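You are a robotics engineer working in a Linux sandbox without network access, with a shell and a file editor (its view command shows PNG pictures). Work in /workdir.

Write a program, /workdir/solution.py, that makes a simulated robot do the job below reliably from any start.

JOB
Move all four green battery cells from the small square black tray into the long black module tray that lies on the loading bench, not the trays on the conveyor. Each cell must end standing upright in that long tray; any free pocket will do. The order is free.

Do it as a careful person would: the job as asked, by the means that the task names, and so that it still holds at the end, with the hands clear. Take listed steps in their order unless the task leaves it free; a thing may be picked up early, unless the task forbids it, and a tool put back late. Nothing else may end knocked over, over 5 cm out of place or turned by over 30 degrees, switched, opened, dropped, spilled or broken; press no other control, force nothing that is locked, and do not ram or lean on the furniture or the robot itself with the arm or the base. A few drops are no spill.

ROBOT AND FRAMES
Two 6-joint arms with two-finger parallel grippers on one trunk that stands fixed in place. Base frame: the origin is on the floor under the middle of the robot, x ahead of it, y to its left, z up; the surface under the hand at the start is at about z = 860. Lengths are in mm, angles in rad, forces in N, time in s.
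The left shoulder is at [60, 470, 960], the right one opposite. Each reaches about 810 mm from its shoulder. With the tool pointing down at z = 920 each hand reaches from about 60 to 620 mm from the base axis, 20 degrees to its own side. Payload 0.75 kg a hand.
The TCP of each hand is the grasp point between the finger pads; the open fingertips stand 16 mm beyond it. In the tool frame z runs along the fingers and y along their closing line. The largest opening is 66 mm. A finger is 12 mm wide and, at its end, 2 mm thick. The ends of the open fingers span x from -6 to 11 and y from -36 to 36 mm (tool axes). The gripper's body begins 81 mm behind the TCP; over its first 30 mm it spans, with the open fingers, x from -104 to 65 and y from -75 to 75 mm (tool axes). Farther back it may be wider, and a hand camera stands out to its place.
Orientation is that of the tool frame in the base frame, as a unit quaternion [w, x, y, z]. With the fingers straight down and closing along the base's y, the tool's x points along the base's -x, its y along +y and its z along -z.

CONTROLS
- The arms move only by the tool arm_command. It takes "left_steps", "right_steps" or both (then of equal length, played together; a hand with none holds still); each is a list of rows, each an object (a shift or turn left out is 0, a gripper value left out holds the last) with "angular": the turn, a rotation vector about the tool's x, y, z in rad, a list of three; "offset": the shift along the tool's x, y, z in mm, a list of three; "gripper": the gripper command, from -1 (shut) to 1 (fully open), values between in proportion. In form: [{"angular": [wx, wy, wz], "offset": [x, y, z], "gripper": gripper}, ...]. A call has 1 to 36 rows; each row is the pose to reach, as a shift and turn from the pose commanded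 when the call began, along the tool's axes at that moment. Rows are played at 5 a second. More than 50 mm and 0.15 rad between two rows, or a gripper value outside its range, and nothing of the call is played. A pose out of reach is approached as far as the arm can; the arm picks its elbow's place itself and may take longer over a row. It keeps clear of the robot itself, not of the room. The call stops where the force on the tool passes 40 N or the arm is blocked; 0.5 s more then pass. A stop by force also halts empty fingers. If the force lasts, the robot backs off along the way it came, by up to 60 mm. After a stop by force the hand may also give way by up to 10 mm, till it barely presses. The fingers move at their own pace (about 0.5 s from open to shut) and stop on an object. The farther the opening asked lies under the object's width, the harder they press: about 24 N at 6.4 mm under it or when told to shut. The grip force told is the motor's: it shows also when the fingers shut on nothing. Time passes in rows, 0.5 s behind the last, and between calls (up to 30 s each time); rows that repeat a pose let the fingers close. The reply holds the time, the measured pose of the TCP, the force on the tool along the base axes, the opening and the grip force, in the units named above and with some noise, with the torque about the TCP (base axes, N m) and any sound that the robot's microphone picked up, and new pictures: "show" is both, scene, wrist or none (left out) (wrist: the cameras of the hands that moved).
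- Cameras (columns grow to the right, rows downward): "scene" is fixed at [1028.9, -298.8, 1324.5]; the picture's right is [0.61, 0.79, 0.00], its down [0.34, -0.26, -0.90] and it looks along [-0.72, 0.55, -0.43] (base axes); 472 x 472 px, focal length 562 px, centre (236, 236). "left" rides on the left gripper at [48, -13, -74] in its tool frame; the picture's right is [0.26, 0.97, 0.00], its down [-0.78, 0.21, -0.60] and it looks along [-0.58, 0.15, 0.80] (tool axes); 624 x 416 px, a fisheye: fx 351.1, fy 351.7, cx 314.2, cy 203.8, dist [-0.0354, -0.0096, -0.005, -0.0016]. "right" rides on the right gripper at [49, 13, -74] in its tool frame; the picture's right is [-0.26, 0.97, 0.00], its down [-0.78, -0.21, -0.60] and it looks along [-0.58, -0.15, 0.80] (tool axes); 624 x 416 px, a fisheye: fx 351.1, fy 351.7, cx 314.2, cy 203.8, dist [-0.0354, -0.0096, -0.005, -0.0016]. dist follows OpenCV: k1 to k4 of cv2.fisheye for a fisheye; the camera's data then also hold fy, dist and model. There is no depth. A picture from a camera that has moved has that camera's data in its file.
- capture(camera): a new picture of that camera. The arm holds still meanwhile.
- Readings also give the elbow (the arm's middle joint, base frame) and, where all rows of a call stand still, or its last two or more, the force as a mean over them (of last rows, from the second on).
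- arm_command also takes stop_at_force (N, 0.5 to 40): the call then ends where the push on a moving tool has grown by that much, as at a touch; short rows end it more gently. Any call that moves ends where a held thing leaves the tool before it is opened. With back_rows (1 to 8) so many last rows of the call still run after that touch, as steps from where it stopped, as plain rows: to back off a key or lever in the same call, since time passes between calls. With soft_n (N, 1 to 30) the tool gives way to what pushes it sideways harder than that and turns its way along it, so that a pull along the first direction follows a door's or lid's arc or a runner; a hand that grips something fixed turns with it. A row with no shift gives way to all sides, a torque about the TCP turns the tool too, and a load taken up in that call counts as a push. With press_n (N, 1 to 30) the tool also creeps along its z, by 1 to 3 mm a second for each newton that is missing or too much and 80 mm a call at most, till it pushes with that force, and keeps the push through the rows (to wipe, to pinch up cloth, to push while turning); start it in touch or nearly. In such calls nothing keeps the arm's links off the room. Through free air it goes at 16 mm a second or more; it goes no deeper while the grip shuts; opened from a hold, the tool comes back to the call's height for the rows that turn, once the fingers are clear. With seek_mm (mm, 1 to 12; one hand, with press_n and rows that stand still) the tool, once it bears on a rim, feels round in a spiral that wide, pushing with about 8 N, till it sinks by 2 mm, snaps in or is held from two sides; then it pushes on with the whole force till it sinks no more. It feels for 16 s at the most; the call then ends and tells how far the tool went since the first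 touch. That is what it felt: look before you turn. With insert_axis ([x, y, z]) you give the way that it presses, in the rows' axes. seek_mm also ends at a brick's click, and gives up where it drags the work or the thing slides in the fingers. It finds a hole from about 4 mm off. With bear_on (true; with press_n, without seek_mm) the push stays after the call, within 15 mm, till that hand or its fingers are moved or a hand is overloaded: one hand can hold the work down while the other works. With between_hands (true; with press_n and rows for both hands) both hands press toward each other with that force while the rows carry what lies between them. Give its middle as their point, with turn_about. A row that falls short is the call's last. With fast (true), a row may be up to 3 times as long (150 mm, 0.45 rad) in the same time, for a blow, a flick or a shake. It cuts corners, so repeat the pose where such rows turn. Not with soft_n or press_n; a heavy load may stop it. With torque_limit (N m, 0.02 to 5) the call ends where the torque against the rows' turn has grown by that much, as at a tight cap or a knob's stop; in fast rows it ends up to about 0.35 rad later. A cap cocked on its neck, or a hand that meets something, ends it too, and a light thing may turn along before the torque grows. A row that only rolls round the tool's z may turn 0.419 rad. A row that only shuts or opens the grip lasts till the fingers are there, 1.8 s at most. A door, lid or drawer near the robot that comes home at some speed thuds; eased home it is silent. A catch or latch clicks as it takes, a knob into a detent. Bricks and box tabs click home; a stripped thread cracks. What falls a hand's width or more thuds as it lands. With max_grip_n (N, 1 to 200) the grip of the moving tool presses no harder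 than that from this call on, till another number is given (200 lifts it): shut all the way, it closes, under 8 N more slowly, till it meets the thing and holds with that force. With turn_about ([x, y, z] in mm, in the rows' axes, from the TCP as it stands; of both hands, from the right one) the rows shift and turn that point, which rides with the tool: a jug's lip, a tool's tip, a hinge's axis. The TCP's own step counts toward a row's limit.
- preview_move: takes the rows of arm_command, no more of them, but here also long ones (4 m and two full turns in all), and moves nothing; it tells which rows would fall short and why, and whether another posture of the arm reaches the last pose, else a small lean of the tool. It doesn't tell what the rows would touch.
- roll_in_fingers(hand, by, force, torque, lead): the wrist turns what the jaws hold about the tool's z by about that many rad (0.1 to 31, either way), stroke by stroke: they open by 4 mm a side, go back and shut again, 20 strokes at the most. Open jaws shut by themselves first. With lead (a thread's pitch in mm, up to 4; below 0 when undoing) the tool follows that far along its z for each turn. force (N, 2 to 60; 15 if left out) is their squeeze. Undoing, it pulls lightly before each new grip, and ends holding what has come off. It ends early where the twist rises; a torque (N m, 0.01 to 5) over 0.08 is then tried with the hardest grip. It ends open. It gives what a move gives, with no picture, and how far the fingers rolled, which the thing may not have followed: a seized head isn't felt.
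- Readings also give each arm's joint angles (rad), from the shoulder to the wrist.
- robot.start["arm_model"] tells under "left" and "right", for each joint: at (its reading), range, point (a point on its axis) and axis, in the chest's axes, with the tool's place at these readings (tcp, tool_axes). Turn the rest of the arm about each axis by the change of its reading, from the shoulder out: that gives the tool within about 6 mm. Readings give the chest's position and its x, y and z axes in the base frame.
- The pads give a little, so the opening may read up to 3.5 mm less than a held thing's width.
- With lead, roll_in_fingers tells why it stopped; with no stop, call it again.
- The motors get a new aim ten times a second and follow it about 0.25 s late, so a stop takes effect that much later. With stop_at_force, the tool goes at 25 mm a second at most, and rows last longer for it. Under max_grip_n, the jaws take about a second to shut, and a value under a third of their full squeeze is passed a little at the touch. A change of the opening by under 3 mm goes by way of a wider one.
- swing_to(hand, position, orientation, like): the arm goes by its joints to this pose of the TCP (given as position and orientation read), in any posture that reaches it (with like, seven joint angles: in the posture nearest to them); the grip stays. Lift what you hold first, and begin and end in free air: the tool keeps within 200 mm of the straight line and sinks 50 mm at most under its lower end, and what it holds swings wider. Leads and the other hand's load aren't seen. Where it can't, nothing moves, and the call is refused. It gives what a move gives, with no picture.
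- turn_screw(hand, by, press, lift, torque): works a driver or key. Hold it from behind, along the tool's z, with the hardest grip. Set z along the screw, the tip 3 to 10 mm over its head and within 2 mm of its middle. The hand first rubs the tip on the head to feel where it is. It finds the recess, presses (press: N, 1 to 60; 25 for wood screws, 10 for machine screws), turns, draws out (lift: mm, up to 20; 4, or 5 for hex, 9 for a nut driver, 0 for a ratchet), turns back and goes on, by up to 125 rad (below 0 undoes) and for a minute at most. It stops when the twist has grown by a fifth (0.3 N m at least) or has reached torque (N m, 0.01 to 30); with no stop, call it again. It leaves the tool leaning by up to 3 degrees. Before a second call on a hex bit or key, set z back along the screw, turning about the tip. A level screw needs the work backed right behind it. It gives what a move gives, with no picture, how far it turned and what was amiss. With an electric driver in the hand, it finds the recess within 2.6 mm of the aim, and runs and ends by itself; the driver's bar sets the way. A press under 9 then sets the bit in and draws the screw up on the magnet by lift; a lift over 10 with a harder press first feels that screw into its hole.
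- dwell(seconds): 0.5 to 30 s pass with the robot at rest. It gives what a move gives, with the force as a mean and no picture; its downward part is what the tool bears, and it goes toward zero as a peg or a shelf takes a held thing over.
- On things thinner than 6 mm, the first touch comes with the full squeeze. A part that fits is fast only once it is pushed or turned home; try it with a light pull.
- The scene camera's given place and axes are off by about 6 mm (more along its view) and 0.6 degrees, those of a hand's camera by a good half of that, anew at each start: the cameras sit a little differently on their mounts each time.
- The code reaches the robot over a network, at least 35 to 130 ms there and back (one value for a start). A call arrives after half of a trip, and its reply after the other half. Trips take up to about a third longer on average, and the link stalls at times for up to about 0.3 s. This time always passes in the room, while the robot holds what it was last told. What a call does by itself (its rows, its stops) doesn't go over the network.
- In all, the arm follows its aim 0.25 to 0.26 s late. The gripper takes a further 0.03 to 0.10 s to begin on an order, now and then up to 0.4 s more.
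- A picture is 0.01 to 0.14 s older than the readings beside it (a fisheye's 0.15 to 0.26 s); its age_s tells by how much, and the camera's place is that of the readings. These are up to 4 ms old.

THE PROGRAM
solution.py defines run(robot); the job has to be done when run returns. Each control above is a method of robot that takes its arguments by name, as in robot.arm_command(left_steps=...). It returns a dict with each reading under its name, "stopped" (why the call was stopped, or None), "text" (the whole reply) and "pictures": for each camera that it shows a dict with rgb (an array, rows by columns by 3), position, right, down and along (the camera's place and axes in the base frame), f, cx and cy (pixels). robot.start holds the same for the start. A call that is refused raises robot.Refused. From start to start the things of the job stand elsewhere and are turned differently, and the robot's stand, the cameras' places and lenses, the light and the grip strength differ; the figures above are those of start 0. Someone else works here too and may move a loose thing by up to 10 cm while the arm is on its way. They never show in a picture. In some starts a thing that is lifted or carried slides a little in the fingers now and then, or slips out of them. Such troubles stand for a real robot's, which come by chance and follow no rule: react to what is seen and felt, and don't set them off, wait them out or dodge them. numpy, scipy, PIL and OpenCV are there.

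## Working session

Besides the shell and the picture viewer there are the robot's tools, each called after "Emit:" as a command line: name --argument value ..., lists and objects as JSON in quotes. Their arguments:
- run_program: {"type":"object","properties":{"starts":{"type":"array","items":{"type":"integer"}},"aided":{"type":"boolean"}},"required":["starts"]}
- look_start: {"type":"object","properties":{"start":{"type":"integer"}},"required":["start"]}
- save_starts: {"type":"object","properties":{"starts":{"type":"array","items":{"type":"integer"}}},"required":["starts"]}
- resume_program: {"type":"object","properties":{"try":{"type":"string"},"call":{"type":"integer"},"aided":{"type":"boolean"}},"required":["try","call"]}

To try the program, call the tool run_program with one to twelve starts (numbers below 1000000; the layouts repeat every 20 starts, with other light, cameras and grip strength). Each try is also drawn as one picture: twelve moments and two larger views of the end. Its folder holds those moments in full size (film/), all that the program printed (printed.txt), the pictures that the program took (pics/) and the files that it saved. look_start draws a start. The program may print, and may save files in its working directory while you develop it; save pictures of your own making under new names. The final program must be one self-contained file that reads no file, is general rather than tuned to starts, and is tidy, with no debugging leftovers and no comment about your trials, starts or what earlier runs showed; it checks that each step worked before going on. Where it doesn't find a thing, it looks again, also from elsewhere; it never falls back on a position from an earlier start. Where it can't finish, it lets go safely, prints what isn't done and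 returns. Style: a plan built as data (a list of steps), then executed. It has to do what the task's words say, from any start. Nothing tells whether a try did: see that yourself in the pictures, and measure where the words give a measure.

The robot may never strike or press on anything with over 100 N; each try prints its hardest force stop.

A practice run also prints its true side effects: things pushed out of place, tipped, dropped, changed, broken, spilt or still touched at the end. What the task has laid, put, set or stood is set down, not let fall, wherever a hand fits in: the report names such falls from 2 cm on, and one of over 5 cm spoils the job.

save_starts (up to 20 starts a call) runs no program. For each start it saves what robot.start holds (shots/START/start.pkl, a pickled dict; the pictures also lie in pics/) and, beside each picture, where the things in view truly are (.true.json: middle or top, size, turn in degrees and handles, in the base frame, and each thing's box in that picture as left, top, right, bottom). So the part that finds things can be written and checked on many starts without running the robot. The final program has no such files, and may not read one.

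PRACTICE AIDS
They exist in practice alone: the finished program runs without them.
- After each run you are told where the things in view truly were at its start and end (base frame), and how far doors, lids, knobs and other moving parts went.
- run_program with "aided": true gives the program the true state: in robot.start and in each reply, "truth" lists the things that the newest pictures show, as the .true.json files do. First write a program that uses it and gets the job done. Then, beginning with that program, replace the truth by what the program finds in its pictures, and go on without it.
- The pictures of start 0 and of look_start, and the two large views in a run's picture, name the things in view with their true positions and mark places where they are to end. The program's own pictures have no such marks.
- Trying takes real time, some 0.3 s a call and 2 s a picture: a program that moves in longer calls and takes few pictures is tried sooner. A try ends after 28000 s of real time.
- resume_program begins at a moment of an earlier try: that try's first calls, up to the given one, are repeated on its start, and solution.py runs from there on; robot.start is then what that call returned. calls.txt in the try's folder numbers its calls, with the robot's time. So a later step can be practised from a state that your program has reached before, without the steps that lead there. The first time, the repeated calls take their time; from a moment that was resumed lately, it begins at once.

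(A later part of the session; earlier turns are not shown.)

```bash
cd /workdir/dev && cat p3_cells.py p4_arm.py
```

```text
# ---------------------------------------------------------------- seeing cells

@dataclass
class Cell:
    """One cell, or an array of guesses at one. The axis points from its foot to its top."""
    middle: np.ndarray
    axis: np.ndarray
    support: float = 0.0  # the share of its outline that the picture bears out

    @property
    def foot(self):
        return self.middle - self.axis * CELL_LENGTH / 2

    @property
    def top(self):
        return self.middle + self.axis * CELL_LENGTH / 2

    @property
    def grip_point(self):
        return self.top - self.axis * GRIP_DEPTH + (0 if self.upright else 2) * UP  # the fingertips stay off the ground

    @property
    def upright(self):
        return self.axis[2] > np.cos(0.2)

    def carried(self, p, R):
        """This cell, given in the frame (p, R), in the frame that those are given in."""
        return Cell(p + self.middle @ R.T, self.axis @ R.T, self.support)

    def surface(self, eye, spots, floor, radius=CELL_R):
        """Points on the side, none of them under the height floor. spots holds (along, around):
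        along goes from -1 (foot) to 1, around from -1 to 1 over the part that faces the eye."""
        middle, axis = self.middle[..., None, :], self.axis[..., None, :]
        along = np.maximum(spots[:, 0] * CELL_LENGTH / 2, (floor - middle[..., 2]) / np.maximum(axis[..., 2], 0.01))
        out = eye - middle
        out = out - axis * (out * axis).sum(-1, keepdims=True)
        angle = (spots[:, 1] * np.arccos(np.minimum(CELL_R / length(out), 0.9)))[..., None]
        normal = np.cos(angle) * unit(out) + np.sin(angle) * np.cross(axis, unit(out))
        return middle + axis * along[..., None] + radius * normal

    def hull(self):
        across = unit(np.cross(self.axis, [0.6, 0.5, 0.1]))
        rim = turn(self.axis * np.arange(12)[:, None] * np.pi / 6) @ across * CELL_R
        return np.vstack([self.foot + rim, self.top + rim])


SIDES = grid(np.linspace(-0.93, 0.93, 16), [-1.0, 1.0])
ARCS = grid([-1.0, 1.0], np.linspace(-0.85, 0.85, 14))
CAP_RIM = grid([1.0], np.concatenate([np.linspace(1.1, 2.1, 9), -np.linspace(1.1, 2.1, 9)]))


def best_guess(cam, green, guesses, floor):
    """Of the guesses, the one that is most green within its outline and least just outside, and that score.

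    What lies under the height floor is taken as hidden in a pocket."""
    def share(points):
        pixels = cam.project(points)
        seen = cam.clear(pixels)
        return (cam.pick(green, pixels) & seen).sum(-1) / (seen.sum(-1) + 3)

    within = guesses.surface(cam.p, grid(np.linspace(-0.92, 0.92, 9), [-0.6, 0, 0.6]), floor + 3)
    outside = np.concatenate([guesses.surface(cam.p, SIDES[::3], floor, CELL_R + 2.5),
                              guesses.surface(cam.p, ARCS[1::3] * [1.12, 1], floor - 4)], -2)
    score = share(within) - 0.7 * share(outside)
    best = score.argmax()
    return Cell(guesses.middle[best], guesses.axis[best]), score[best]


def trace_outline(cam, cell, floor, reach):
    """For each spot of the outline that is in view:
    the spot, its outward normal in the picture, the nearest edge and whether there is one."""
    sides = SIDES[cell.middle[2] + SIDES[:, 0] * cell.axis[2] * CELL_LENGTH / 2 > floor + 3]
    cap = CAP_RIM if unit(cam.p - cell.top) @ cell.axis > 0.25 else CAP_RIM[:0]
    spots = np.vstack([sides, ARCS, cap])
    on_side, on_arc, on_cap = np.repeat(np.eye(3, dtype=bool), [len(sides), len(ARCS), len(cap)], 1)
    points = cell.surface(cam.p, spots, floor)
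    pixels = cam.project(points)
    ahead = cam.project(cell.surface(cam.p, spots + 0.01 * np.column_stack([on_side, ~on_side]), floor)) - pixels
    beyond = np.where(on_arc[:, None], points + spots[:, :1] * cell.axis, cell.surface(cam.p, spots, floor, CELL_R + 1))
    normals = unit(ahead[:, ::-1] * [1, -1])
    normals *= np.sign(((cam.project(beyond) - pixels) * normals).sum(1))[:, None]

    steps = np.arange(-reach - 2, reach + 2, 0.25)
    lines = pixels[:, None] + normals[:, None] * steps[:, None]
    profile = np.where(on_cap[:, None], cam.sample(cam.grey, lines) / 3, cam.sample(cam.lime, lines))
    fall = -4 * ndimage.gaussian_filter1d(profile, 3, axis=1, order=1, mode="nearest")
    crests = fall * (fall == ndimage.maximum_filter1d(fall, 5, axis=1)) * (np.abs(steps) <= reach)
    edge = np.arange(len(spots)), (crests / (1 + (steps / reach) ** 2)).argmax(1)
    found = crests[edge] > 4
    seen = cam.clear(pixels) & (found | ~on_cap)
    return spots[seen], normals[seen], lines[edge][seen], found[seen]


def fit_cell(cam, guess, floor, slack):
    """Fits the guess to the picture's edges. slack: how far its middle (x, y, z) and its axis may plausibly be off."""
    frame = unit(np.cross(guess.axis, [0.6, 0.5, 0.1]))
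    frame = np.array([frame, np.cross(guess.axis, frame)])
    scale = cam.f[0] / length(guess.middle - cam.p)

    def posed(x):
        return Cell(guess.middle + x[:3], unit(guess.axis + x[3:] @ frame))

    def misses(x):
        return ((cam.project(posed(x).surface(cam.p, spots, floor)) - edges) * normals).sum(1)

    x = np.zeros(5)
    for reach in (4.0, 2.5, 1.2, 0.7):
        spots, normals, edges, found = trace_outline(cam, posed(x), floor, max(reach * scale, 2.0))
        if found.sum() < 12:
            return Cell(guess.middle, guess.axis)
        x = robust_fit(lambda x: misses(x)[found], x, [*slack, slack[-1]], [max(0.3 * reach * scale, 0.5)])
    cell = posed(x)
    cell.support = (found & (np.abs(misses(x)) < max(0.45 * scale, 1.0))).sum() / (len(found) + 6)
    return cell


def find_cells(cam, trays, held):
    """The cells in view other than the held one: in pockets, standing free or lying."""
    explained, cells = np.zeros_like(cam.hidden), []
    cam = copy.copy(cam)
    cam.hidden = cam.hidden.copy()
    if held is not None:
        cam.cover(cam.hidden, held.hull(), 5)
    for _ in range(2 * CELL_COUNT):
        rest = (cam.green & (cam.hidden + explained == 0)).astype(np.uint8)
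        rest = cv2.morphologyEx(rest, cv2.MORPH_OPEN, np.ones((3, 3)))
        count, labels, stats, _ = cv2.connectedComponentsWithStats(rest)
        if count < 2 or stats[1:, cv2.CC_STAT_AREA].max() < 50:
            break
        blob = labels == 1 + stats[1:, cv2.CC_STAT_AREA].argmax()
        cell = explain_blob(cam, blob, trays)
        if cell is None:
            explained[blob] = 1
        else:
            cells.append(cell)
            cam.cover(explained, cell.hull(), 3)
            cam.cover(cam.hidden, cell.hull(), 1)
    return cells


def explain_blob(cam, blob, trays):
    """The cell that best accounts for a green blob, or None."""
    def scatter(mask, z):
        pixels = np.argwhere(mask)[:, ::-1]
        return cam.on_level(pixels[np.linspace(0, len(pixels) - 1, 70).astype(int)], z)

    def upright(places, level):
        return Cell(at_height(places, level + CELL_LENGTH / 2), np.tile(UP, (len(places), 1)))

    def socketed(places):
        guess, score = best_guess(cam, blob, upright(places, FLOOR_Z), HIDDEN_Z)
        return fit_cell(cam, guess, HIDDEN_Z, [10, 10, 0.05, 0.01]) if score > 0.35 else guess

    def loose(guesses, yaws, slack):
        guess, _ = best_guess(cam, whole, guesses, 0)
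        moves = grid(np.arange(-6, 7, 2.0), np.arange(-6, 7, 2.0), yaws)
        nearby = Cell(guess.middle + moves * FLAT, turn(moves[:, 2:] * UP) @ guess.axis)
        guess, score = best_guess(cam, whole, nearby, 0)
        if score <= 0.35:
            return guess
        away = unit((guess.middle - cam.p) * FLAT) if guess.upright else guess.axis
        fits = [fit_cell(cam, Cell(guess.middle + slide * away, guess.axis), 0, slack) for slide in (0, 6, -5)]
        return max(fits, key=lambda fit: fit.support)

    def standing(level):
        places = np.vstack([scatter(whole, level + z) for z in (25, 38, 52)])
        return loose(upright(places, level), [0], [10, 10, 0.2, 0.03])

    def lying(level):
        middles = scatter(whole, level + CELL_R)
        axes = heading(bearing(middles.mean(0) - cam.p) + np.linspace(-1.47, 1.47, 15))
        guesses = Cell(np.repeat(middles, len(axes), 0), np.tile(axes, (len(middles), 1)))
        return loose(guesses, np.linspace(-0.2, 0.2, 7), [10, 10, 5, 0.15])

    if apart(scatter(blob, TRAY_TOP_Z), cam.p).min() > 3.0 * (cam.p[2] - TRAY_TOP_Z):
        return None
    seated = []
    for tray in trays.values():
        cell = socketed(tray.pockets)
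        if cell.support > 0.3 and apart(tray.nearest(cell.foot), cell.foot) < 3.5:
            if cell.support > 0.55:
                return cell
            seated.append(cell)
    sunk = socketed(np.vstack([scatter(blob, FLOOR_Z + z) for z in (25, 38, 52)]))
    whole = ndimage.binary_propagation(blob, mask=cam.greenish)
    on_bench = [cell for cell in (standing(BENCH_Z), lying(BENCH_Z))
                if not any(tray.covers(cell.middle) for tray in trays.values())]
    best = max([sunk, standing(TRAY_TOP_Z), lying(TRAY_TOP_Z), *on_bench],
               key=lambda cell: cell.support + 0.05 * (cell is sunk))
    if best.support <= (0.45 if best is sunk else 0.57):
        return None
    over_pocket = (cell for cell in seated if best.upright and apart(cell.foot, best.foot) < 5)
    return next(over_pocket, best)  # a cell that stands over a pocket can only be in it


def find_held_cell(cam, expected, pad, R, floor):
    """The cell between the fingers, searched for round the expected one; failing that, the expected one.

    pad and R are the pads' middle and the tool's axes."""
    cam = copy.copy(cam)
    cam.hidden = np.zeros_like(cam.hidden)
    slack = [5, 5, 5, 0.15]
    cell = fit_cell(cam, expected, floor, slack)
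    if cell.support < 0.8:
        tilt, slide, shift = grid(np.arange(-0.6, 0.61, 0.1), np.arange(-45, 15, 3.0), np.arange(-9, 10, 3.0)).T
        axes = turn(tilt[:, None] * R[:, 1]) @ expected.axis
        middles = pad + axes * slide[:, None] + np.cross(axes, R[:, 1]) * shift[:, None]
        guesses = [best_guess(cam, cam.greenish, Cell(middles, axes), floor)[0]]
        guesses += [Cell(pad + slide * expected.axis, expected.axis) for slide in np.arange(-38, 12, 6.0)]
        other = max((fit_cell(cam, guess, floor, slack) for guess in guesses), key=lambda fit: fit.support)
        if other.support > cell.support + 0.03:
            cell = other
    return cell if cell.support > 0.45 else Cell(expected.middle, expected.axis)


def shows_foot(cam, cell):
    """Whether the end taken for a lying cell's foot is that: the foot has a green rim, the top a pale one."""
    def tint(points):
        pixels = cam.project(points)
        return (cam.sample(cam.lime, pixels) / (cam.sample(cam.grey, pixels) + 10)).mean(-1)

    across = unit(np.cross(cell.axis, UP))
    lower_half = heading(np.linspace(0, -np.pi, 15))[:, :2] @ [across, np.cross(across, cell.axis)]
    faces = cell.foot + grid(np.arange(-12, 24, 0.7), [-1, 0, 1]) @ [cell.axis, across]
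    radii = CELL_R - 1.2, CELL_R / 2, CELL_R + 2
    rim, within, beyond = (tint(faces[:, None] + radius * lower_half) for radius in radii)
    side = tint(cell.surface(cam.p, grid(np.linspace(-0.5, 0.7, 7), [-0.6, -0.3, 0.3, 0.6]), 0))
    return (rim - np.maximum(within, beyond)).max() > 0.52 * (side - np.median(beyond))


def green_spots(cam):
    """Rough places on the bench of all that is green in a far view."""
    _, _, stats, centres = cv2.connectedComponentsWithStats(cam.green.astype(np.uint8))
    places = cam.on_level(centres[1:], TRAY_TOP_Z + 25)
    areas = stats[1:, cv2.CC_STAT_AREA] * (length(places - cam.p) / cam.f[0]) ** 2
    on_bench = (places[:, 0] > 100) & (places[:, 0] < 780) & (np.abs(places[:, 1]) < 650)
    return list(places[on_bench & (areas > 6 * CELL_R * CELL_R / 3)])


def find_finger_offset(cam, opening):
    """Where the fingers truly are, against their drawing, from the tips' corners on a light ground; or None.

    cam is posed in the tool's frame."""
    corners, pixels = [], []
    for side in (-1, 1):
        corner = TIP_CORNER + [0, side * opening / 2, 0]
        centre = cam.project(corner)
        outward = unit(cam.project(corner + [1.0, -0.5 * side, 0.6]) - centre)
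        window = centre + grid(*[np.arange(-32, 32, 0.5)] * 2)
        window = window[length(window - centre) < 32]
        grey = cam.sample(cam.grey, window)
        ahead, (dark, light) = (window - centre) @ outward, np.percentile(grey, [3, 70])
        finger = grey < (dark + light) / 2
        if light < 1.8 * dark + 20 or ahead[finger].max() > 25:
            return None
        tip = window[finger][ahead[finger].argmax()]
        if not 0.1 < finger[length(window - tip) < 10].mean() < 0.35:
            return None
        corners.append(corner)
        pixels.append(tip + outward)

    def misses(offset):
        return (cam.project(corners + offset) - pixels).ravel()

    offset = robust_fit(misses, np.zeros(3), [10] * 3, (50, 50))
    return offset if np.abs(misses(offset)).max() < 2.5 and length(offset) < 10 else None


# ---------------------------------------------------------------- the arms

class Arm:
    """One arm, moved by poses (p, R) of its tool as its camera corrects them."""
    JOINTS = [0, 1, 3, 4, 5, 6]  # of the seven that are read, those that move
    NIMBLE = [0, 2, 4]           # of these: waist, elbow and wrist pitch
    PLAY = np.array([2.2, 15.0, 4.5, 3.0, 4.0, 3.0]) / 1000  # by how much friction makes each joint trail its command

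    def __init__(self, robot, side):
        self.robot, self.side, self.reply = robot, side, robot.start
        model, chest = robot.start["arm_model"][side], np.array(robot.start["chest position"])
        self.home = np.array(model["at"])[self.JOINTS]
        self.limits = np.array(model["range"])[self.JOINTS].T
        self.points = np.array(model["point"])[self.JOINTS] + chest
        self.axes = unit(np.array(model["axis"])[self.JOINTS])
        self.home_p = np.array(model["tcp"]) + chest
        self.home_R = Rotation.from_matrix(np.transpose(model["tool_axes"])).as_matrix()
        self.shoulder = self.points[1]
        self.outward = np.sign(self.shoulder[1])
        self.lead = np.zeros(6)   # of the commands over the joints
        self.droop = np.eye(3)    # the wrist's true turn against the readings
        self.rise = 0.0           # the tool's true height against the readings
        self.corrected_at = None  # where the tool was when these two were last found
        self.held = None          # the cell in the fingers, in tool axes
        self.finger_offset = np.zeros(3)
        self.fingers_measured = False

    def read(self, name):
        return self.reply[f"{self.side}_{name}"]

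    @property
    def angles(self):
        return np.array(self.read("joint angles"))[self.JOINTS]

    @property
    def read_pose(self):
        return np.array(self.read("position")), Rotation.from_quat(np.roll(self.read("orientation"), -1)).as_matrix()

    @property
    def pose(self):
        p, R = self.read_pose
        return p + self.rise * UP, R @ self.sag(self.angles)

    @property
    def pad(self):
        return PAD_MIDDLE + self.finger_offset

    @property
    def gripping(self):
        return abs(self.read("grip_width") - 2 * CELL_R) < 4 and self.read("grasp_force") > 3

    def roll(self, angles):
        return turn(self.axes[5] @ self.home_R * angles[5])

    def sag(self, angles):
        """The droop in the axes of the tool, which rolls on the wrist."""
        roll = self.roll(angles)
        return roll.T @ self.droop @ roll

    def facing(self, point):
        return bearing(point - self.shoulder)

    @property
    def held_lean(self):
        """How far the tool leans when the held cell is upright."""
        return np.arctan2(-self.held.axis[0], -self.held.axis[2])

    @property
    def crosswise(self):
        return not -0.35 < self.held_lean < LEANS[-1] + 0.05

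    def side_spots(self, z):
        """Places before the arm's own shoulder, away from the middle of the bench."""
        steps = (260, 0), (260, 90), (260, -90), (350, 90), (350, -40), (300, 170), (220, -160)
        return [at_height(self.shoulder + [ahead, aside * self.outward, 0], z) for ahead, aside in steps]

    def forward(self, angles):
        """The tool's pose and the Jacobian at these joint angles, without the corrections."""
        R, shift, axes, points = np.eye(3), np.zeros(3), [], []
        for axis, point, step in zip(self.axes, self.points, turn(self.axes * (angles - self.home)[:, None])):
            axes.append(R @ axis)
            points.append(R @ point + shift)
            shift, R = shift + R @ (point - step @ point), R @ step
        p = R @ self.home_p + shift
        return p, R @ self.home_R, np.vstack([np.cross(axes, p - np.array(points)).T, np.transpose(axes)])

    def true_axes(self, angles):
        return self.forward(angles)[1] @ self.sag(angles)

    def solve(self, p, R, angles):
        """Joint angles near the given ones that put the tool at p with the true axes R, or None."""
        weights = np.repeat([1.0, 200.0], 3)
        for _ in range(40):
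            here, axes, jacobian = self.forward(angles)
            miss = np.append(p - here, rotvec_of(R @ (axes @ self.sag(angles)).T)) * weights
            if length(miss) < 0.03:
                return angles
            jacobian = jacobian * weights[:, None]
            step = np.linalg.solve(jacobian.T @ jacobian + 30 * np.eye(6), jacobian.T @ miss)
            angles = np.clip(angles + step / max(1, np.abs(step).max() / 0.3), *self.limits)
        return None

    def posture(self, p, R, elbow_spare=0.4):
        """Joint angles for this corrected pose, well within the joints' ranges and with the wrist bent, or None."""
        low, high = self.limits[0] + [0.1, 0.1, elbow_spare, 0.1, 0.1, 0.1], self.limits[1] - 0.1
        for roll in (self.home[5], 2.0, -2.0):
            angles = self.solve(p - self.rise * UP, R, np.append(self.home[:5], roll))
            if angles is not None and (low < angles).all() and (angles < high).all() and angles[4] > 0.25:
                return angles
        return None

    def reaches(self, p, R):
        """Whether the tool can be at this pose and straight above it at travelling height."""
        return all(self.posture(point, R) is not None for point in (at_height(p, max(p[2], TRAVEL_Z)), p))

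    def place_of(self, point):
        p, R = self.pose
        return p + R @ point

    def command(self, rows, **options):
        self.reply = self.robot.arm_command(**{f"{self.side}_steps": rows}, **options)
        if self.reply["stopped"]:
            self.lead = np.zeros(6)
            raise Trouble(f"the {self.side} arm was stopped: {self.reply['stopped']}")

    def follow(self, path, **options):
        """Plays a list of (joint angles, the commands' lead over them)."""
        base = self.angles + self.lead
        for chunk in (path[i:i + 36] for i in range(0, len(path), 36)):
            before, (base_p, base_R, _) = self.angles, self.forward(base)
            aims = [self.forward(angles + lead) for angles, lead in chunk]
            self.command([{"offset": ((p - base_p) @ base_R).tolist(), "angular": rotvec_of(base_R.T @ R).tolist()}
                          for p, R, _ in aims], **options)
            base, lead = sum(chunk[-1]), chunk[-1][1]
            driven = (self.angles - before) * np.sign(lead) > 0.01
            self.lead = np.where(driven, lead, np.clip(base - self.angles, -self.PLAY, self.PLAY))

    def move(self, p, R, pace=25.0, **options):
        """Moves the tool in a straight line, pace mm a row, each joint's command running ahead by its play."""
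        here, axes = self.pose
        first, lead = self.angles, self.lead
        start, shift = self.forward(first)[0], p - here
        goal = self.posture(p, R) if length(rotvec_of(R @ axes.T)) > 0.5 else first
        goal = None if goal is None else self.solve(start + shift, self.true_axes(first) @ axes.T @ R, goal)
        if goal is None:
            raise Trouble(f"the {self.side} arm cannot reach {p.round()}")
        swing = goal - first
        turns = [self.forward(first + part * swing)[1] for part in np.linspace(0, 1, 5)]
        twist = 4 * max(length(rotvec_of(a.T @ b)) for a, b in zip(turns, turns[1:]))
        count = int(max(length(shift) / pace, twist / 0.08)) + 1
        angles, path = first, []
        for part in np.arange(1, count + 1) / count:
            last, angles = angles, self.solve(start + part * shift, self.true_axes(first + part * swing), angles)
            if angles is None:
                raise Trouble(f"the {self.side} arm has no straight way to {p.round()}")
            lead = np.clip(lead + (angles - last) * self.PLAY / 0.001, -self.PLAY, self.PLAY)
            path.append((angles, lead))
        self.follow(path, **options)

    def touch_down(self, p, R):
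        """Creeps toward the pose till it is there or touches something.

        The straighter the elbow, the more of its friction shows in the force that is read."""
        with suppress(Trouble):
            self.move(p, R, pace=2, stop_at_force=float(np.interp(self.angles[2], [0.6, 1.4], [28, 8])))

    def nudge(self, point, shift):
        """Shifts a point of the tool by a little, with the three joints that stick least."""
        jacobian = self.forward(self.angles)[2]
        rates = jacobian[:3] + np.cross(jacobian[3:].T, self.pose[1] @ point).T
        step = np.zeros(6)
        step[self.NIMBLE] = np.linalg.solve(rates[:, self.NIMBLE], shift)
        way = np.sign(step) * (np.abs(step) * length(rates.T) > 0.35)
        lead = np.where(way == 0, self.lead, way * np.maximum(way * self.lead, 0.5 * self.PLAY))
        self.follow([(self.angles + part * step, lead) for part in (0.5, 1, 1, 1)])

    def feel_down(self, point, aim, free_z):
        """Lowers a point of the tool in small steps, steering it at each, till it is at aim or bears on something.

        Down to free_z the way should be free; that stretch shows how much of the force read is the joints' friction."""
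        step, friction, unspent = 2.2, 4.0, 0.0
        for _ in range(45):
            before = self.place_of(point)
            if before[2] < aim[2] + 0.5:
                return
            self.nudge(point, 0.8 * (aim - before) * FLAT - step * UP)
            z, push = self.place_of(point)[2], self.read("wrist_force")[2]
            if z <= free_z:
                unspent = max(0.0, unspent + step + 1.5 * (z - before[2]))
            elif z < before[2] - 1:
                friction = np.clip(push, friction, 12.0)
            if unspent > 5.5 or push > friction + 4:
                return

    def above(self, p, R):
        """The pose over this one at travelling height, leaning as much farther forward as the reach asks."""
        hanging = 0.0 if self.held is None else -(R @ self.held.foot)[2] - CELL_LENGTH + GRIP_DEPTH - PAD_MIDDLE[2]
        top = at_height(p, max(p[2], TRAVEL_Z + max(hanging, 0.0)))
        leaned = (turn(lean * np.cross(heading(self.facing(p)), UP)) @ R for lean in LEANS)
        return top, next((axes for axes in leaned if self.posture(top, axes, 0.25) is not None), R)

    def rise_clear(self):
        top, R = self.above(*self.pose)
        if self.pose[0][2] < top[2] - 12:
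            self.move(top, R, pace=15)

    def travel(self, p, R):
        """Goes up, across at travelling height and down."""
        self.rise_clear()
        top, axes = self.above(p, R)
        self.move(top, axes)
        if p[2] < top[2] or not np.allclose(axes, R):
            self.move(p, R, pace=15)

    def set_opening(self, opening):
        self.command([{"gripper": min(2 * opening / FULL_OPENING - 1, 1.0)}] * 4)

    def camera(self, fresh=True):
        """The hand's picture, posed by the corrected readings and with the fingers masked."""
        if fresh:
            self.command([{"offset": [0, 0, 0]}], show="wrist")
        cam = Camera(self.reply["pictures"][self.side])
        (read_p, read_R), (p, R) = self.read_pose, self.pose
        cam = cam.at(p + R @ read_R.T @ (cam.p - read_p), R @ read_R.T @ cam.R)
        for side in (-1, 1):
            finger = (FINGER_HULL + [0, self.read("grip_width") / 2, 0]) * [1, side, 1] + self.finger_offset
            cam.cover(cam.hidden, p + finger @ R.T, 2 if self.fingers_measured else 8)
        return cam

    def level(self, assumed):
        """Levels the hand's camera on the pockets in view, and takes the correction over for the tool."""
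        p, R = self.pose
        doubt = 1.0 if self.corrected_at is None else min(0.05 + length(p - self.corrected_at) / 600, 1.0)
        cam, pockets, patches = level_camera(assumed, p, doubt)
        if patches:
            tilt = cam.R @ assumed.R.T
            self.rise += (cam.p - p - tilt @ (assumed.p - p))[2]
            wrist = R @ self.roll(self.angles).T
            self.droop = turn(rotvec_of(self.droop @ wrist.T @ tilt @ wrist))
            self.corrected_at = p if self.corrected_at is not None or len(pockets) > 40 else None
        return cam, pockets, patches


@dataclass
class View:
    """What one picture of a hand's camera shows."""
    cam: Camera
    pockets: np.ndarray
    trays: dict
    held: Cell = None

    @cached_property
    def cells(self):
        return find_cells(self.cam, self.trays, self.held)

    def seated(self, cell):
        """Whether the cell stands in a pocket of the long tray."""
        tray = self.trays.get("long")
        return (tray is not None and cell.upright and abs(cell.foot[2] - FLOOR_Z) < 3
                and apart(tray.nearest(cell.foot), cell.foot) < 4)

    def evenness(self, points):
        """For each point of the bench: 1 where only its even colour shows, -1 where something else does, 0 unseen."""
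        cam, load = self.cam, np.zeros_like(self.cam.hidden)
        if self.held is not None:
            cam.cover(load, self.held.hull(), 8)
        pixels = cam.project(points)
        seen = cam.inside(pixels) & ~cam.pick(cv2.dilate(cam.hidden, np.ones((15, 15))) + load, pixels)
        relief = cv2.morphologyEx(cv2.GaussianBlur(cam.shade, (0, 0), 1.5), cv2.MORPH_GRADIENT, np.ones((7, 7)))
        return seen * np.where(cam.sample(relief, pixels) < 0.15, 1, -1)
```

```bash
cd /workdir/dev && cat p5_job.py
```

```text
# ---------------------------------------------------------------- the job

@dataclass
class Step:
    action: str               # a method of Job
    place: np.ndarray = None  # roughly where, for the steps that need it


@dataclass
class Sighting:
    place: np.ndarray
    upright: bool
    done: bool
    distance: float  # from the camera


PICKING = [Step("grasp"), Step("lift")]
PLACING = [Step("carry"), Step("insert"), Step("release")]
SETTING_ASIDE = [Step("set_down"), Step("let_go")]


class Job:
    def __init__(self, robot):
        self.robot = robot
        self.arms = [Arm(robot, side) for side in ("left", "right")]
        self.arm = None     # the one at work
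        self.view = None    # its latest
        self.trays = {}     # as last seen
        self.taken = []     # where cells have been seen since the last survey, or a pocket would not do
        self.hints = []     # where a cell has left the fingers, or wants a second look
        self.laid = []      # where a cell has been laid on the bare bench
        self.cell = None    # the one to be picked up
        self.pocket = None  # the one it is to go into
        self.setbacks = 0   # since it was gripped
        self.placed = 0     # cells seen standing in the long tray
        self.finished = False

    # -- looking

    def look(self, arm=None, fresh=True):
        arm = arm or self.arm
        cam, pockets, patches = arm.level(arm.camera(fresh))
        self.view = View(cam, pockets, identify_trays(cam, pockets, patches, self.trays))
        self.trays.update(self.view.trays)
        if arm.held is not None:
            if not arm.gripping:
                raise Trouble("the cell has left the fingers")
            p, R = arm.pose
            expected = arm.held.carried(p, R)
            self.view.held = find_held_cell(cam, expected, p + R @ arm.pad, R, 0 if self.pocket is None else HIDDEN_Z)
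            arm.held = self.view.held.carried(-p @ R, R.T)
        return self.view

    def see_held(self):
        held = self.look().held
        if not held.support:
            raise Trouble("the cell is not to be made out between the fingers")
        return held

    def look_at(self, place, z):
        """Looks from the height z, with the place in a part of the picture that fingers and load leave free."""
        arm = self.arm
        yaw = arm.facing(place)
        slant, aside = (0.4, 0.0) if arm.held is None else (0.2, 30 * arm.outward)
        for lean in LEANS:
            back = (z + 75 - TRAY_TOP_Z) * np.tan(slant + 0.65 * lean) - 50
            p, R = at_height(place, z) + turn(yaw * UP) @ [-back, aside, 0], tool_axes(yaw, lean)
            if arm.posture(p, R) is not None:
                arm.travel(p, R)
                return self.look()
        raise Trouble(f"the {arm.side} arm cannot look at {place.round()}")

    def lookouts(self, sightings):
        """Places worth a look, the likeliest first."""
        def unexplained(place, within):
            return all(apart(place, sighting.place) > within for sighting in sightings)

        spots = green_spots(Camera(self.robot.capture(camera="scene")["pictures"]["scene"]))
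        yield from self.hints[-1:]
        for spot in spots:
            if unexplained(spot, 60):
                yield np.mean([other for other in spots if apart(other, spot) < 200], 0)
        yield from (place for place in spots + thinned(self.taken + self.hints, 40) if unexplained(place, 45))
        if "square" in self.trays:
            yield self.trays["square"].middle
        middle = self.trays["long"].middle[1] if "long" in self.trays else 0
        for y in (100, 300, 480, -100, -300, -480):
            for x in (330, 500, 650):
                yield np.array([x, middle + y, TRAY_TOP_Z])

    def survey(self):
        """Looks round till the long tray and all the cells are found."""
        sightings = []
        for place in self.lookouts(sightings):
            self.engage(self.arm_for([place]))
            try:
                view = self.look_at(place, LOOKOUT_Z)
            except Trouble as trouble:
                print(trouble)
                continue
            earlier = set(range(len(sightings)))
            for cell in view.cells:
                sighting = Sighting(cell.middle, cell.upright, view.seated(cell), apart(cell.middle, view.cam.p))
                same = min(earlier, key=lambda i: apart(sightings[i].place, cell.middle), default=None)
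                if same is None or apart(sightings[same].place, cell.middle) > 35:
                    sightings.append(sighting)
                else:
                    earlier.remove(same)
                    sightings[same] = min(sightings[same], sighting, key=lambda other: other.distance)
            if len(sightings) >= CELL_COUNT and "long" in self.trays:
                break
        return sightings

    # -- the arms' turns

    def arm_for(self, *targets):
        """The arm with the least reach to go to one place of each of the targets."""
        def stretch(arm):
            return max(apart(places, arm.shoulder).min() for places in targets) - 25 * (arm is self.arm)
        return min(self.arms, key=stretch)

    @staticmethod
    def park(arm):
        home = at_height(arm.shoulder + [240, 0, 0], LOOKOUT_Z)
        if length(arm.pose[0] - home) > 30:
            arm.travel(home, tool_axes(0.0, 0.0))

    def engage(self, arm):
        """Makes this the arm at work, with the other out of its way."""
        if arm is not self.arm:
            self.park(next(other for other in self.arms if other is not arm))
            self.arm = arm

    def measure_fingers(self):
        """Finds the fingertips against the bare bench, since the camera sits a little differently on each mount."""
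        arm = self.arm
        for spot in arm.side_spots(TRAVEL_Z):
            arm.travel(spot, tool_axes(0.0, 0.0))
            cam, (p, R) = arm.camera(), arm.pose
            offset = find_finger_offset(cam.at((cam.p - p) @ R, R.T @ cam.R), arm.read("grip_width"))
            if offset is not None:
                arm.finger_offset = offset
                break
        arm.fingers_measured = True

    # -- picking up

    def find(self, place):
        """Goes to the cell near this place with the arm that reaches best."""
        self.engage(self.arm_for([place], self.free_pockets(LEANS[-1], place)))
        self.arm.set_opening(FULL_OPENING)
        if not self.arm.fingers_measured:
            self.measure_fingers()
        view = self.look_at(place, TRAVEL_Z + 20)
        waiting = [cell for cell in view.cells if not view.seated(cell)]
        if not waiting:
            self.hints.append(place)
            raise Trouble(f"no cell to be moved is near {place.round()}")
        self.cell = min(waiting, key=lambda cell: apart(cell.middle, place))

    def standing_grip(self):
        """The tool's axes for a standing cell, leaning as little as the reach to it and to the long tray allows."""
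        arm, point = self.arm, self.cell.grip_point
        for lean in LEANS:
            R = tool_axes(arm.facing(point), lean)
            pockets = at_height(self.free_pockets(lean, point)[:3], point[2])
            poses = [(point - R @ arm.pad, R)] + [(p, tool_axes(arm.facing(p), lean)) for p in pockets]
            if all(arm.reaches(*pose) for pose in poses):
                return R
        raise Trouble(f"the {arm.side} arm cannot reach the cell at {point.round()}")

    def lying_grip(self):
        """The tool's axes for a lying cell, with its top ahead; a look along it tells which end that is.

        Where there is room the fingers lean back, so that leaning them forward will stand the cell up."""
        arm, middle = self.arm, self.cell.middle
        self.cell.axis *= np.sign(self.cell.axis @ heading(arm.facing(middle)))
        arm.travel(middle + 85 * UP - 75 * self.cell.axis * FLAT, tool_axes(bearing(self.cell.axis), 0.35))
        self.see_cell()
        if not shows_foot(self.view.cam, self.cell):
            self.cell.axis *= -1
        arm.set_opening(NARROW_OPENING)
        lean = LEAN_BACK if any(apart(middle, place) < 30 for place in self.laid) else 0.0
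        for askew in (0.0, 0.25, -0.25):
            R = tool_axes(bearing(self.cell.axis) + askew, lean)
            if arm.posture(self.cell.grip_point - R @ arm.pad, R, elbow_spare=0.25) is not None:
                return R
        raise Trouble(f"the {arm.side} arm cannot reach the cell at {middle.round()}")

    def see_cell(self):
        """Finds the cell anew. Gives the point where it is to be gripped."""
        cell = min(self.look().cells, key=lambda cell: apart(cell.middle, self.cell.middle), default=None)
        leeway = 20 if self.cell.upright else 45
        if cell is None or apart(cell.middle, self.cell.middle) > leeway or abs(cell.axis @ self.cell.axis) < 0.9:
            raise Trouble("the cell is no longer where it was")
        self.cell = Cell(cell.middle, cell.axis * np.sign(cell.axis @ self.cell.axis))
        return self.cell.grip_point

    def miss(self, point):
        """How far the pads' middle is from the point: ahead, aside and up."""
        p, R = self.arm.pose
        return np.abs((p + R @ self.arm.pad - point) @ turn(bearing(-R[:, 0]) * UP))

    def straddle_standing(self):
        """Comes down round the cell in stages, finding it anew at each."""
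        arm, R, tolerance = self.arm, self.standing_grip(), np.array([1.5, 1.5, 4.0])
        arm.travel(self.cell.grip_point + 55 * UP - R @ arm.pad, R)
        for height in (12, 0, 0, 0):
            point = self.see_cell()
            if (self.miss(point) < tolerance).all():
                return
            arm.move(point + height * UP - R @ arm.pad, R, pace=8)
        if (self.miss(self.see_cell()) > 2 * tolerance).any():
            raise Trouble("the fingers do not settle round the cell")

    def clearing_shift(self):
        """The shift to the side that keeps the fingers off the trays next to a cell lying on the bench."""
        along = self.cell.grip_point + np.array([[-10], [0], [10]]) * self.cell.axis
        across = unit(np.cross(self.cell.axis, UP))
        walls = [tray for tray in self.view.trays.values() if self.cell.middle[2] < TRAY_TOP_Z]
        return sum((-0.7 * side * np.clip(tray.margins(along + (NARROW_OPENING / 2 + 10) * side).min(1).max(), 0, 20)
                    for tray in walls for side in (across, -across)), np.zeros(3))

    def straddle_lying(self):
        """Feels down round the cell. Fingers that are stopped short sweep it toward their middle, for the next try."""
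        arm, shift = self.arm, self.clearing_shift()
        R = self.lying_grip()
        arm.travel(self.cell.grip_point + shift + 55 * UP - R @ arm.pad, R)
        arm.move(self.see_cell() + shift + 28 * UP - R @ arm.pad, R, pace=8)
        for _ in range(2):
            point = self.see_cell() + shift
            if self.miss(point)[2] > 3:
                arm.touch_down(point - 2 * UP - R @ arm.pad, R)
        if (self.miss(self.see_cell()) > [10, 15, 5]).any():
            arm.set_opening(2 * CELL_R)
            raise Trouble("the fingers do not settle round the cell")
        if arm.read("wrist_force")[2] > 9:
            arm.nudge(arm.pad, UP)  # fingertips that press on the ground would stick as they close

    def grasp(self):
        if self.cell.upright:
            self.straddle_standing()
        else:
            self.straddle_lying()
        self.shut()

    def shut(self):
        arm = self.arm
        with suppress(Trouble):  # a stop does no harm if the fingers hold the cell all the same
            arm.set_opening(0)
        if not arm.gripping:
            raise Trouble("the fingers did not close on the cell")
        p, R = arm.pose
        held, between = self.cell.carried(-p @ R, R.T), np.array([1.0, 0.0, 1.0])  # the pads centre and align it
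        arm.held, self.setbacks = Cell(arm.pad + (held.middle - arm.pad) * between, unit(held.axis * between)), 0
        self.taken = [place for place in self.taken if apart(place, self.cell.middle) > 35]

    def lift(self):
        arm = self.arm
        p, R = arm.pose
        if arm.place_of(arm.held.foot)[2] < TRAY_TOP_Z + 5:
            arm.move(p + 25 * UP, R, pace=4)
        arm.rise_clear()
        if self.see_held().foot[2] < TRAY_TOP_Z + 30:
            raise Trouble("the cell did not come up")

    # -- putting down

    def free_pockets(self, lean, leaving=None):
        """The long tray's pockets that leave the fingers room, nearest first. leaving: a cell that is not in the way.

        The camera needs other pockets to go by: on both sides and, unless it leans to look ahead, before them."""
        tray = self.trays["long"]
        pockets = tray.pockets[(tray.margins(tray.pockets) > [45 if lean < 0.2 else 25, 70]).all(1)]
        for place in self.taken:
            if leaving is None or apart(place, leaving) > 35:
                pockets = pockets[apart(pockets, place) > CELL_SPACING]
        if not len(pockets):
            raise Trouble("the long tray has no room")
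        return pockets[np.argsort(apart(pockets, self.arm.shoulder))]

    def pose_over(self, place, z, swivel=0.0, pitch=0.0):
        """The tool's pose that has the held cell's foot over the place at the height z, upright or pitched forward."""
        arm = self.arm
        yaw = arm.facing(place) + swivel
        R = tool_axes(yaw, arm.held_lean - pitch)
        R = turn(np.cross(R @ arm.held.axis, np.cos(pitch) * UP + np.sin(pitch) * heading(yaw))) @ R
        return at_height(place, z) - R @ arm.held.foot, R

    def first_in_reach(self, pockets):
        return next((p for p in pockets[:5] if self.arm.posture(*self.pose_over(p, TRAY_TOP_Z + 35)) is not None), None)

    def carry(self):
        """Takes the cell over a pocket that is seen to be free."""
        arm = self.arm
        if arm.crosswise:
            raise Trouble("the cell sits crosswise in the fingers")
        for _ in range(3):
            wanted = self.first_in_reach(self.free_pockets(arm.held_lean))
            if wanted is None:
                break
            view = self.look_at(wanted, TRAVEL_Z + 10)
            self.taken += [cell.middle for cell in view.cells]
            pockets = self.free_pockets(arm.held_lean)
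            if "long" in view.trays:
                empty = cKDTree(view.pockets).query(pockets)[0] < 2
                self.pocket = self.first_in_reach(pockets[empty & (apart(pockets, wanted) < 70)])
                if self.pocket is not None:
                    arm.travel(*self.pose_over(self.pocket, TRAY_TOP_Z + 35))
                    return
        raise Trouble("no free pocket of the long tray is in sight and reach")

    def see_pocket(self):
        """Finds the pocket and the held cell anew. Gives the height of the cell's foot."""
        held = self.see_held()
        tray = self.trays["long"]
        matching = cKDTree(tray.pockets).query(self.view.pockets)[0] < 4
        if matching.sum() < 6 or apart(tray.nearest(self.pocket), self.pocket) > 7:
            raise Trouble("the pocket is no longer where it was")
        self.pocket = tray.nearest(self.pocket)
        return held.foot[2]

    def insert(self):
        """Lowers the cell to the pocket's floor; where it misses the mouth, it starts over."""
        arm = self.arm
        z = self.see_pocket()
        if any(apart(cell.middle, self.pocket) < CELL_SPACING - 15 for cell in self.view.cells):
            raise Trouble("another cell is too near the pocket")
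        for _ in range(8):
            if z > TRAY_TOP_Z - 5:
                arm.move(*self.pose_over(self.pocket, TRAY_TOP_Z + 13), pace=5)
                self.see_pocket()
            aim = at_height(self.pocket, FLOOR_Z) - AIM_SHORT * heading(arm.facing(self.pocket))
            arm.feel_down(arm.held.foot, aim, TRAY_TOP_Z + 1)
            z = self.see_pocket()
            if z < FLOOR_Z + 2:
                return
        raise Trouble("the cell does not go into the pocket")

    def release(self):
        """Lets go, rises and sees that the cell stands in its pocket."""
        pocket, self.pocket, self.arm.held = self.pocket, None, None
        self.taken.append(pocket)
        self.arm.set_opening(NARROW_OPENING)
        view = self.look_at(pocket, TRAVEL_Z + 10)
        if not any(view.seated(cell) and apart(cell.foot, pocket) < 15 for cell in view.cells):
            raise Trouble("the cell is not seen standing in its pocket")
        self.placed += 1

    # -- setting aside

    def bare_spot(self, swivel, pitch):
        """A place on the bench with room for the held cell and for the hand to lean either way over it."""
        arm = self.arm
        for spot in arm.side_spots(BENCH_Z):
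            room = grid(np.arange(-130, 171, 5.0), np.arange(-50, 51, 5.0), [0])
            room = spot + room @ turn((arm.facing(spot) + swivel) * UP).T
            if (arm.posture(*self.pose_over(spot, BENCH_Z, swivel, pitch)) is None
                    or any(tray.covers(room, 25).any() for tray in self.trays.values())):
                continue
            views = (self.look_at(half.mean(0), LOOKOUT_Z) for half in np.array_split(room, 2))
            evenness = np.array([view.evenness(room) for view in views])
            if (evenness > 0).any(0).mean() > 0.5 and (evenness < 0).any(0).mean() < 0.02:
                return spot
        raise Trouble("no bare part of the bench is in reach")

    def set_down(self):
        """Brings the held cell close over the bare bench: upright if the hand can lean that far, else lying."""
        arm = self.arm
        swivel = 1.4 * arm.outward  # keeps the wrist bent
        pitch = 0.0 if arm.held_lean < LEAN_MOST else np.pi / 2
        spot = next((place for place in self.laid if apart(place, arm.pose[0]) < 45), None)
        if spot is None:
            spot = self.bare_spot(swivel, pitch)
        arm.travel(*self.pose_over(spot, BENCH_Z + 60, swivel, pitch))
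        self.look()
        arm.move(*self.pose_over(spot, BENCH_Z + (45 if pitch else 36), swivel, pitch), pace=5)
        if pitch:
            self.laid.append(arm.place_of(arm.held.middle))

    def let_go(self):
        """Lowers the held cell till something bears it, opens the fingers and rises."""
        arm = self.arm
        for _ in range(4):
            (p, R), z = arm.pose, arm.place_of(arm.held.foot)[2]
            arm.touch_down(p - (z - BENCH_Z + 15) * UP, R)
            if z < BENCH_Z + 25 and arm.pose[0][2] > p[2] - 3:
                break
        self.hints.append(arm.place_of(arm.held.middle))
        arm.held = None
        arm.set_opening(FULL_OPENING)
        arm.rise_clear()

    # -- planning and running

    def plan(self):
        """The steps that are left."""
        arm = self.arm
        if arm is not None and arm.held is not None:
            return [Step("lift")] + (SETTING_ASIDE if arm.crosswise or self.setbacks > 2 else PLACING)
        sightings = self.survey()
        self.taken = [sighting.place for sighting in sightings]
        self.placed = sum(sighting.done for sighting in sightings)
        waiting = [sighting for sighting in sightings if not sighting.done and "long" in self.trays]
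        waiting.sort(key=lambda sighting: (not sighting.upright, -self.arm.outward * sighting.place[1]))
        return [step for sighting in waiting
                for step in [Step("find", sighting.place)] + PICKING + (PLACING if sighting.upright else SETTING_ASIDE)]

    def execute(self, steps):
        for step in steps:
            getattr(self, step.action)(*([] if step.place is None else [step.place]))

    def recover(self):
        """After a trouble: a pocket that was tried is left alone, and an empty hand opens and rises."""
        arm, self.setbacks = self.arm, self.setbacks + 1
        if self.pocket is not None:
            self.taken.append(self.pocket)
            self.pocket = None
        if arm is not None and (arm.held is None or not arm.gripping):
            if arm.held is not None:
                self.hints.append(arm.pose[0])
            arm.held = None
            arm.set_opening(max(arm.read("grip_width"), NARROW_OPENING))
            arm.rise_clear()

    def attempt(self, action, *arguments):
        """Whether the action went through; if not, its trouble is printed."""
        try:
            action(*arguments)
        except (Trouble, self.robot.Refused) as trouble:
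            print(f"Trouble: {trouble}")
            return False
        return True

    def work(self):
        """One round: plans and, if anything is left to do, does it."""
        self.recover()
        steps = self.plan()
        self.finished = not steps
        self.execute(steps)

    def run(self):
        for arm in self.arms:
            self.look(arm, fresh=False)
        for _ in range(ROUNDS):
            if self.attempt(self.work) and self.finished:
                break
        self.attempt(self.recover)
        for step in SETTING_ASIDE:
            if self.arm is not None and self.arm.held is not None:
                self.attempt(self.execute, [step])
        for arm in self.arms:
            self.attempt(self.park, arm)
        if self.finished and self.placed >= CELL_COUNT:
            print(f"All {CELL_COUNT} cells stand in the long tray.")
        else:
            print(f"Not done: only {self.placed} of the {CELL_COUNT} cells were last seen standing in the long tray.")


def run(robot):
    Job(robot).run()
```

```bash
cd /workdir/dev && cat t30.py; echo ------; cat t29.py; echo -----; cat build.sh; echo ----; cat rp2.py; ls
```

```text
exec(open('/workdir/dev/replay.py').read().split("def one")[0])
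ims=[]
for a in sys.argv[1:]:
    run,n=a.split(':'); n=int(n)
    start,log,V=load(run)
    i=[i for i,v in enumerate(V) if v[0]==n][0]; known={}
    for v in V[:i]: known.update({k:Tray(k,*t) for k,t in v[6].items()})
    cam,rgb,trays,held=viewcam(start,log,V[i])
    cam,pockets,patches=level_camera(cam,V[i][4][0],0.05)
    tr=identify_trays(cam,pockets,patches,known)
    print(a,[(len(nu),np.ptp(nu,axis=0).tolist(),lattice(po,nu).mean(0)[:2].round().tolist()) for po,nu in patches],'known',known['long'].middle[:2].round(),'now',{k:t.middle[:2].round() for k,t in tr.items()},'live',trays['long'].middle[:2].round())
    im=gam(rgb).copy(); t=known['long']; sites=t.pockets+(tr['long'].nearest(t.nearest(cam.p))-t.nearest(cam.p) if 'long' in tr and apart(tr['long'].nearest(t.nearest(cam.p)),t.nearest(cam.p))<12 else 0)
    ev=pocket_evidence(cam,pockets,sites)
    for u,e in zip(cam.project(sites),ev): cv2.circle(im,tuple(np.rint(u).astype(int).tolist()),2,(0,255,0) if e>0 else (255,0,0) if e<0 else (255,255,0),-1)
    for po,nu in patches:
        for u in cam.project(lattice(po,nu)): cv2.circle(im,tuple(np.rint(u).astype(int).tolist()),5,(0,255,255),1)
    cv2.putText(im,a,(5,25),0,0.7,(255,0,255),2); ims.append(im)
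while len(ims)%2: ims.append(ims[0]*0)
save('rv.png',np.vstack([np.hstack(ims[i:i+2]) for i in range(0,len(ims),2)]))
------
import glob,json,pickle,sys,numpy as np
def truth(n):
    T={}
    for f in glob.glob(f'/workdir/shots/{n%20}/pics/*.true.json'):
        for t in json.load(open(f))['things']:
            if t['name']=='module tray': T['long']=np.array((t.get('top') or t['centre'])[:2])
            if t['name']=='spare tray': T['square']=np.array(t['centre'][:2])
    return T
if __name__=='__main__':
    tot=bad=0
    for d in sorted(d for a in sys.argv[1:] for d in glob.glob('/workdir/runs/'+a+'*')):
        T=truth(int(d.split('start')[1])); start,log,V=pickle.load(open(d+'/log.pkl','rb'))
        for v in V:
            for k,(yaw,pk) in v[6].items():
                e=pk.mean(0)[:2]-T[k]; tot+=1
                if np.hypot(*e)>38 and v[0]: bad+=1; print(d[-13:],v[0],k,e.round(),'z %.0f'%v[4][0][2],'held' if v[7] else '')
    print(tot,bad)
-----
#!/bin/bash
cd /workdir/dev
cat p1_base.py p2_trays.py p3_cells.py p4_arm.py p5_job.py > final.py
if [ "$1" = final ]; then cp final.py ../solution.py; else cat final.py dbg.py $2 > ../solution.py; fi
python3 -m py_compile ../solution.py
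----
# every view with an empty hand: count cells by kind and support
exec(open('/workdir/dev/replay.py').read().split("def one")[0])
def one(d):
    start,log,V=load(d.split('/')[-1]); out=[]; t=time.process_time()
    for v in V:
        if v[0]==0 or v[7] is not None: continue
        cam,rgb,trays,held=viewcam(start,log,v)
        for c in find_cells(cam,trays,held): out.append((d[-11:],v[0],*c.middle,c.axis[2],c.support,apart(c.middle,cam.p)))
    return out,time.process_time()-t
if __name__=='__main__':
    ds=[d for a in sys.argv[2:] for d in sorted(glob.glob('/workdir/runs/'+a+'*'))]
    R=mp.Pool(2).map(one,ds,1); L=[r for x in R for r in x[0]]; pickle.dump(L,open(sys.argv[1],'wb'))
    A=np.array([l[2:] for l in L]); up=A[:,3]>0.9
    for name,k in (('socketed',up&(abs(A[:,2]-898.5)<2)),('bench',up&(A[:,2]<895)),('on top',up&(A[:,2]>905)),('lying',~up)):
        print(name,k.sum(),'near',(k&(A[:,5]<130)).sum(),'support>0.7',(k&(A[:,4]>0.7)).sum(),'mean %.3f'%A[k,4].mean())
    print('cpu',sum(x[1] for x in R))
__pycache__
a.pkl
arm0.py
b.pkl
build.sh
c.pkl
dbg.py
ed.py
final.py
final_before_tidy.py
final_run021.py
geo.py
ja.py
kin.py
lat0.py
p1_base.py
p2_trays.py
p3_cells.py
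p4_arm.py
p5_job.py
rep0.txt
rep1.txt
replay.py
rp2.py
rv.py
sl.py
st.py
t1.py
t10.py
t11.py
t12.py
t13.py
t14.py
t15.py
t16.py
t17.py
t18.py
t19.py
t2.py
t20.py
t21.py
t22.py
t23.py
t24.py
t25.py
t26.py
t27.py
t28.py
t29.py
t3.py
t30.py
t4.py
t5.py
t6.py
t7.py
t8.py
t9.py
tr.sh
tv.py
vis.py
x_drop.py
x_fail.py
x_fric.py
x_reach.py
x_stale.py
```

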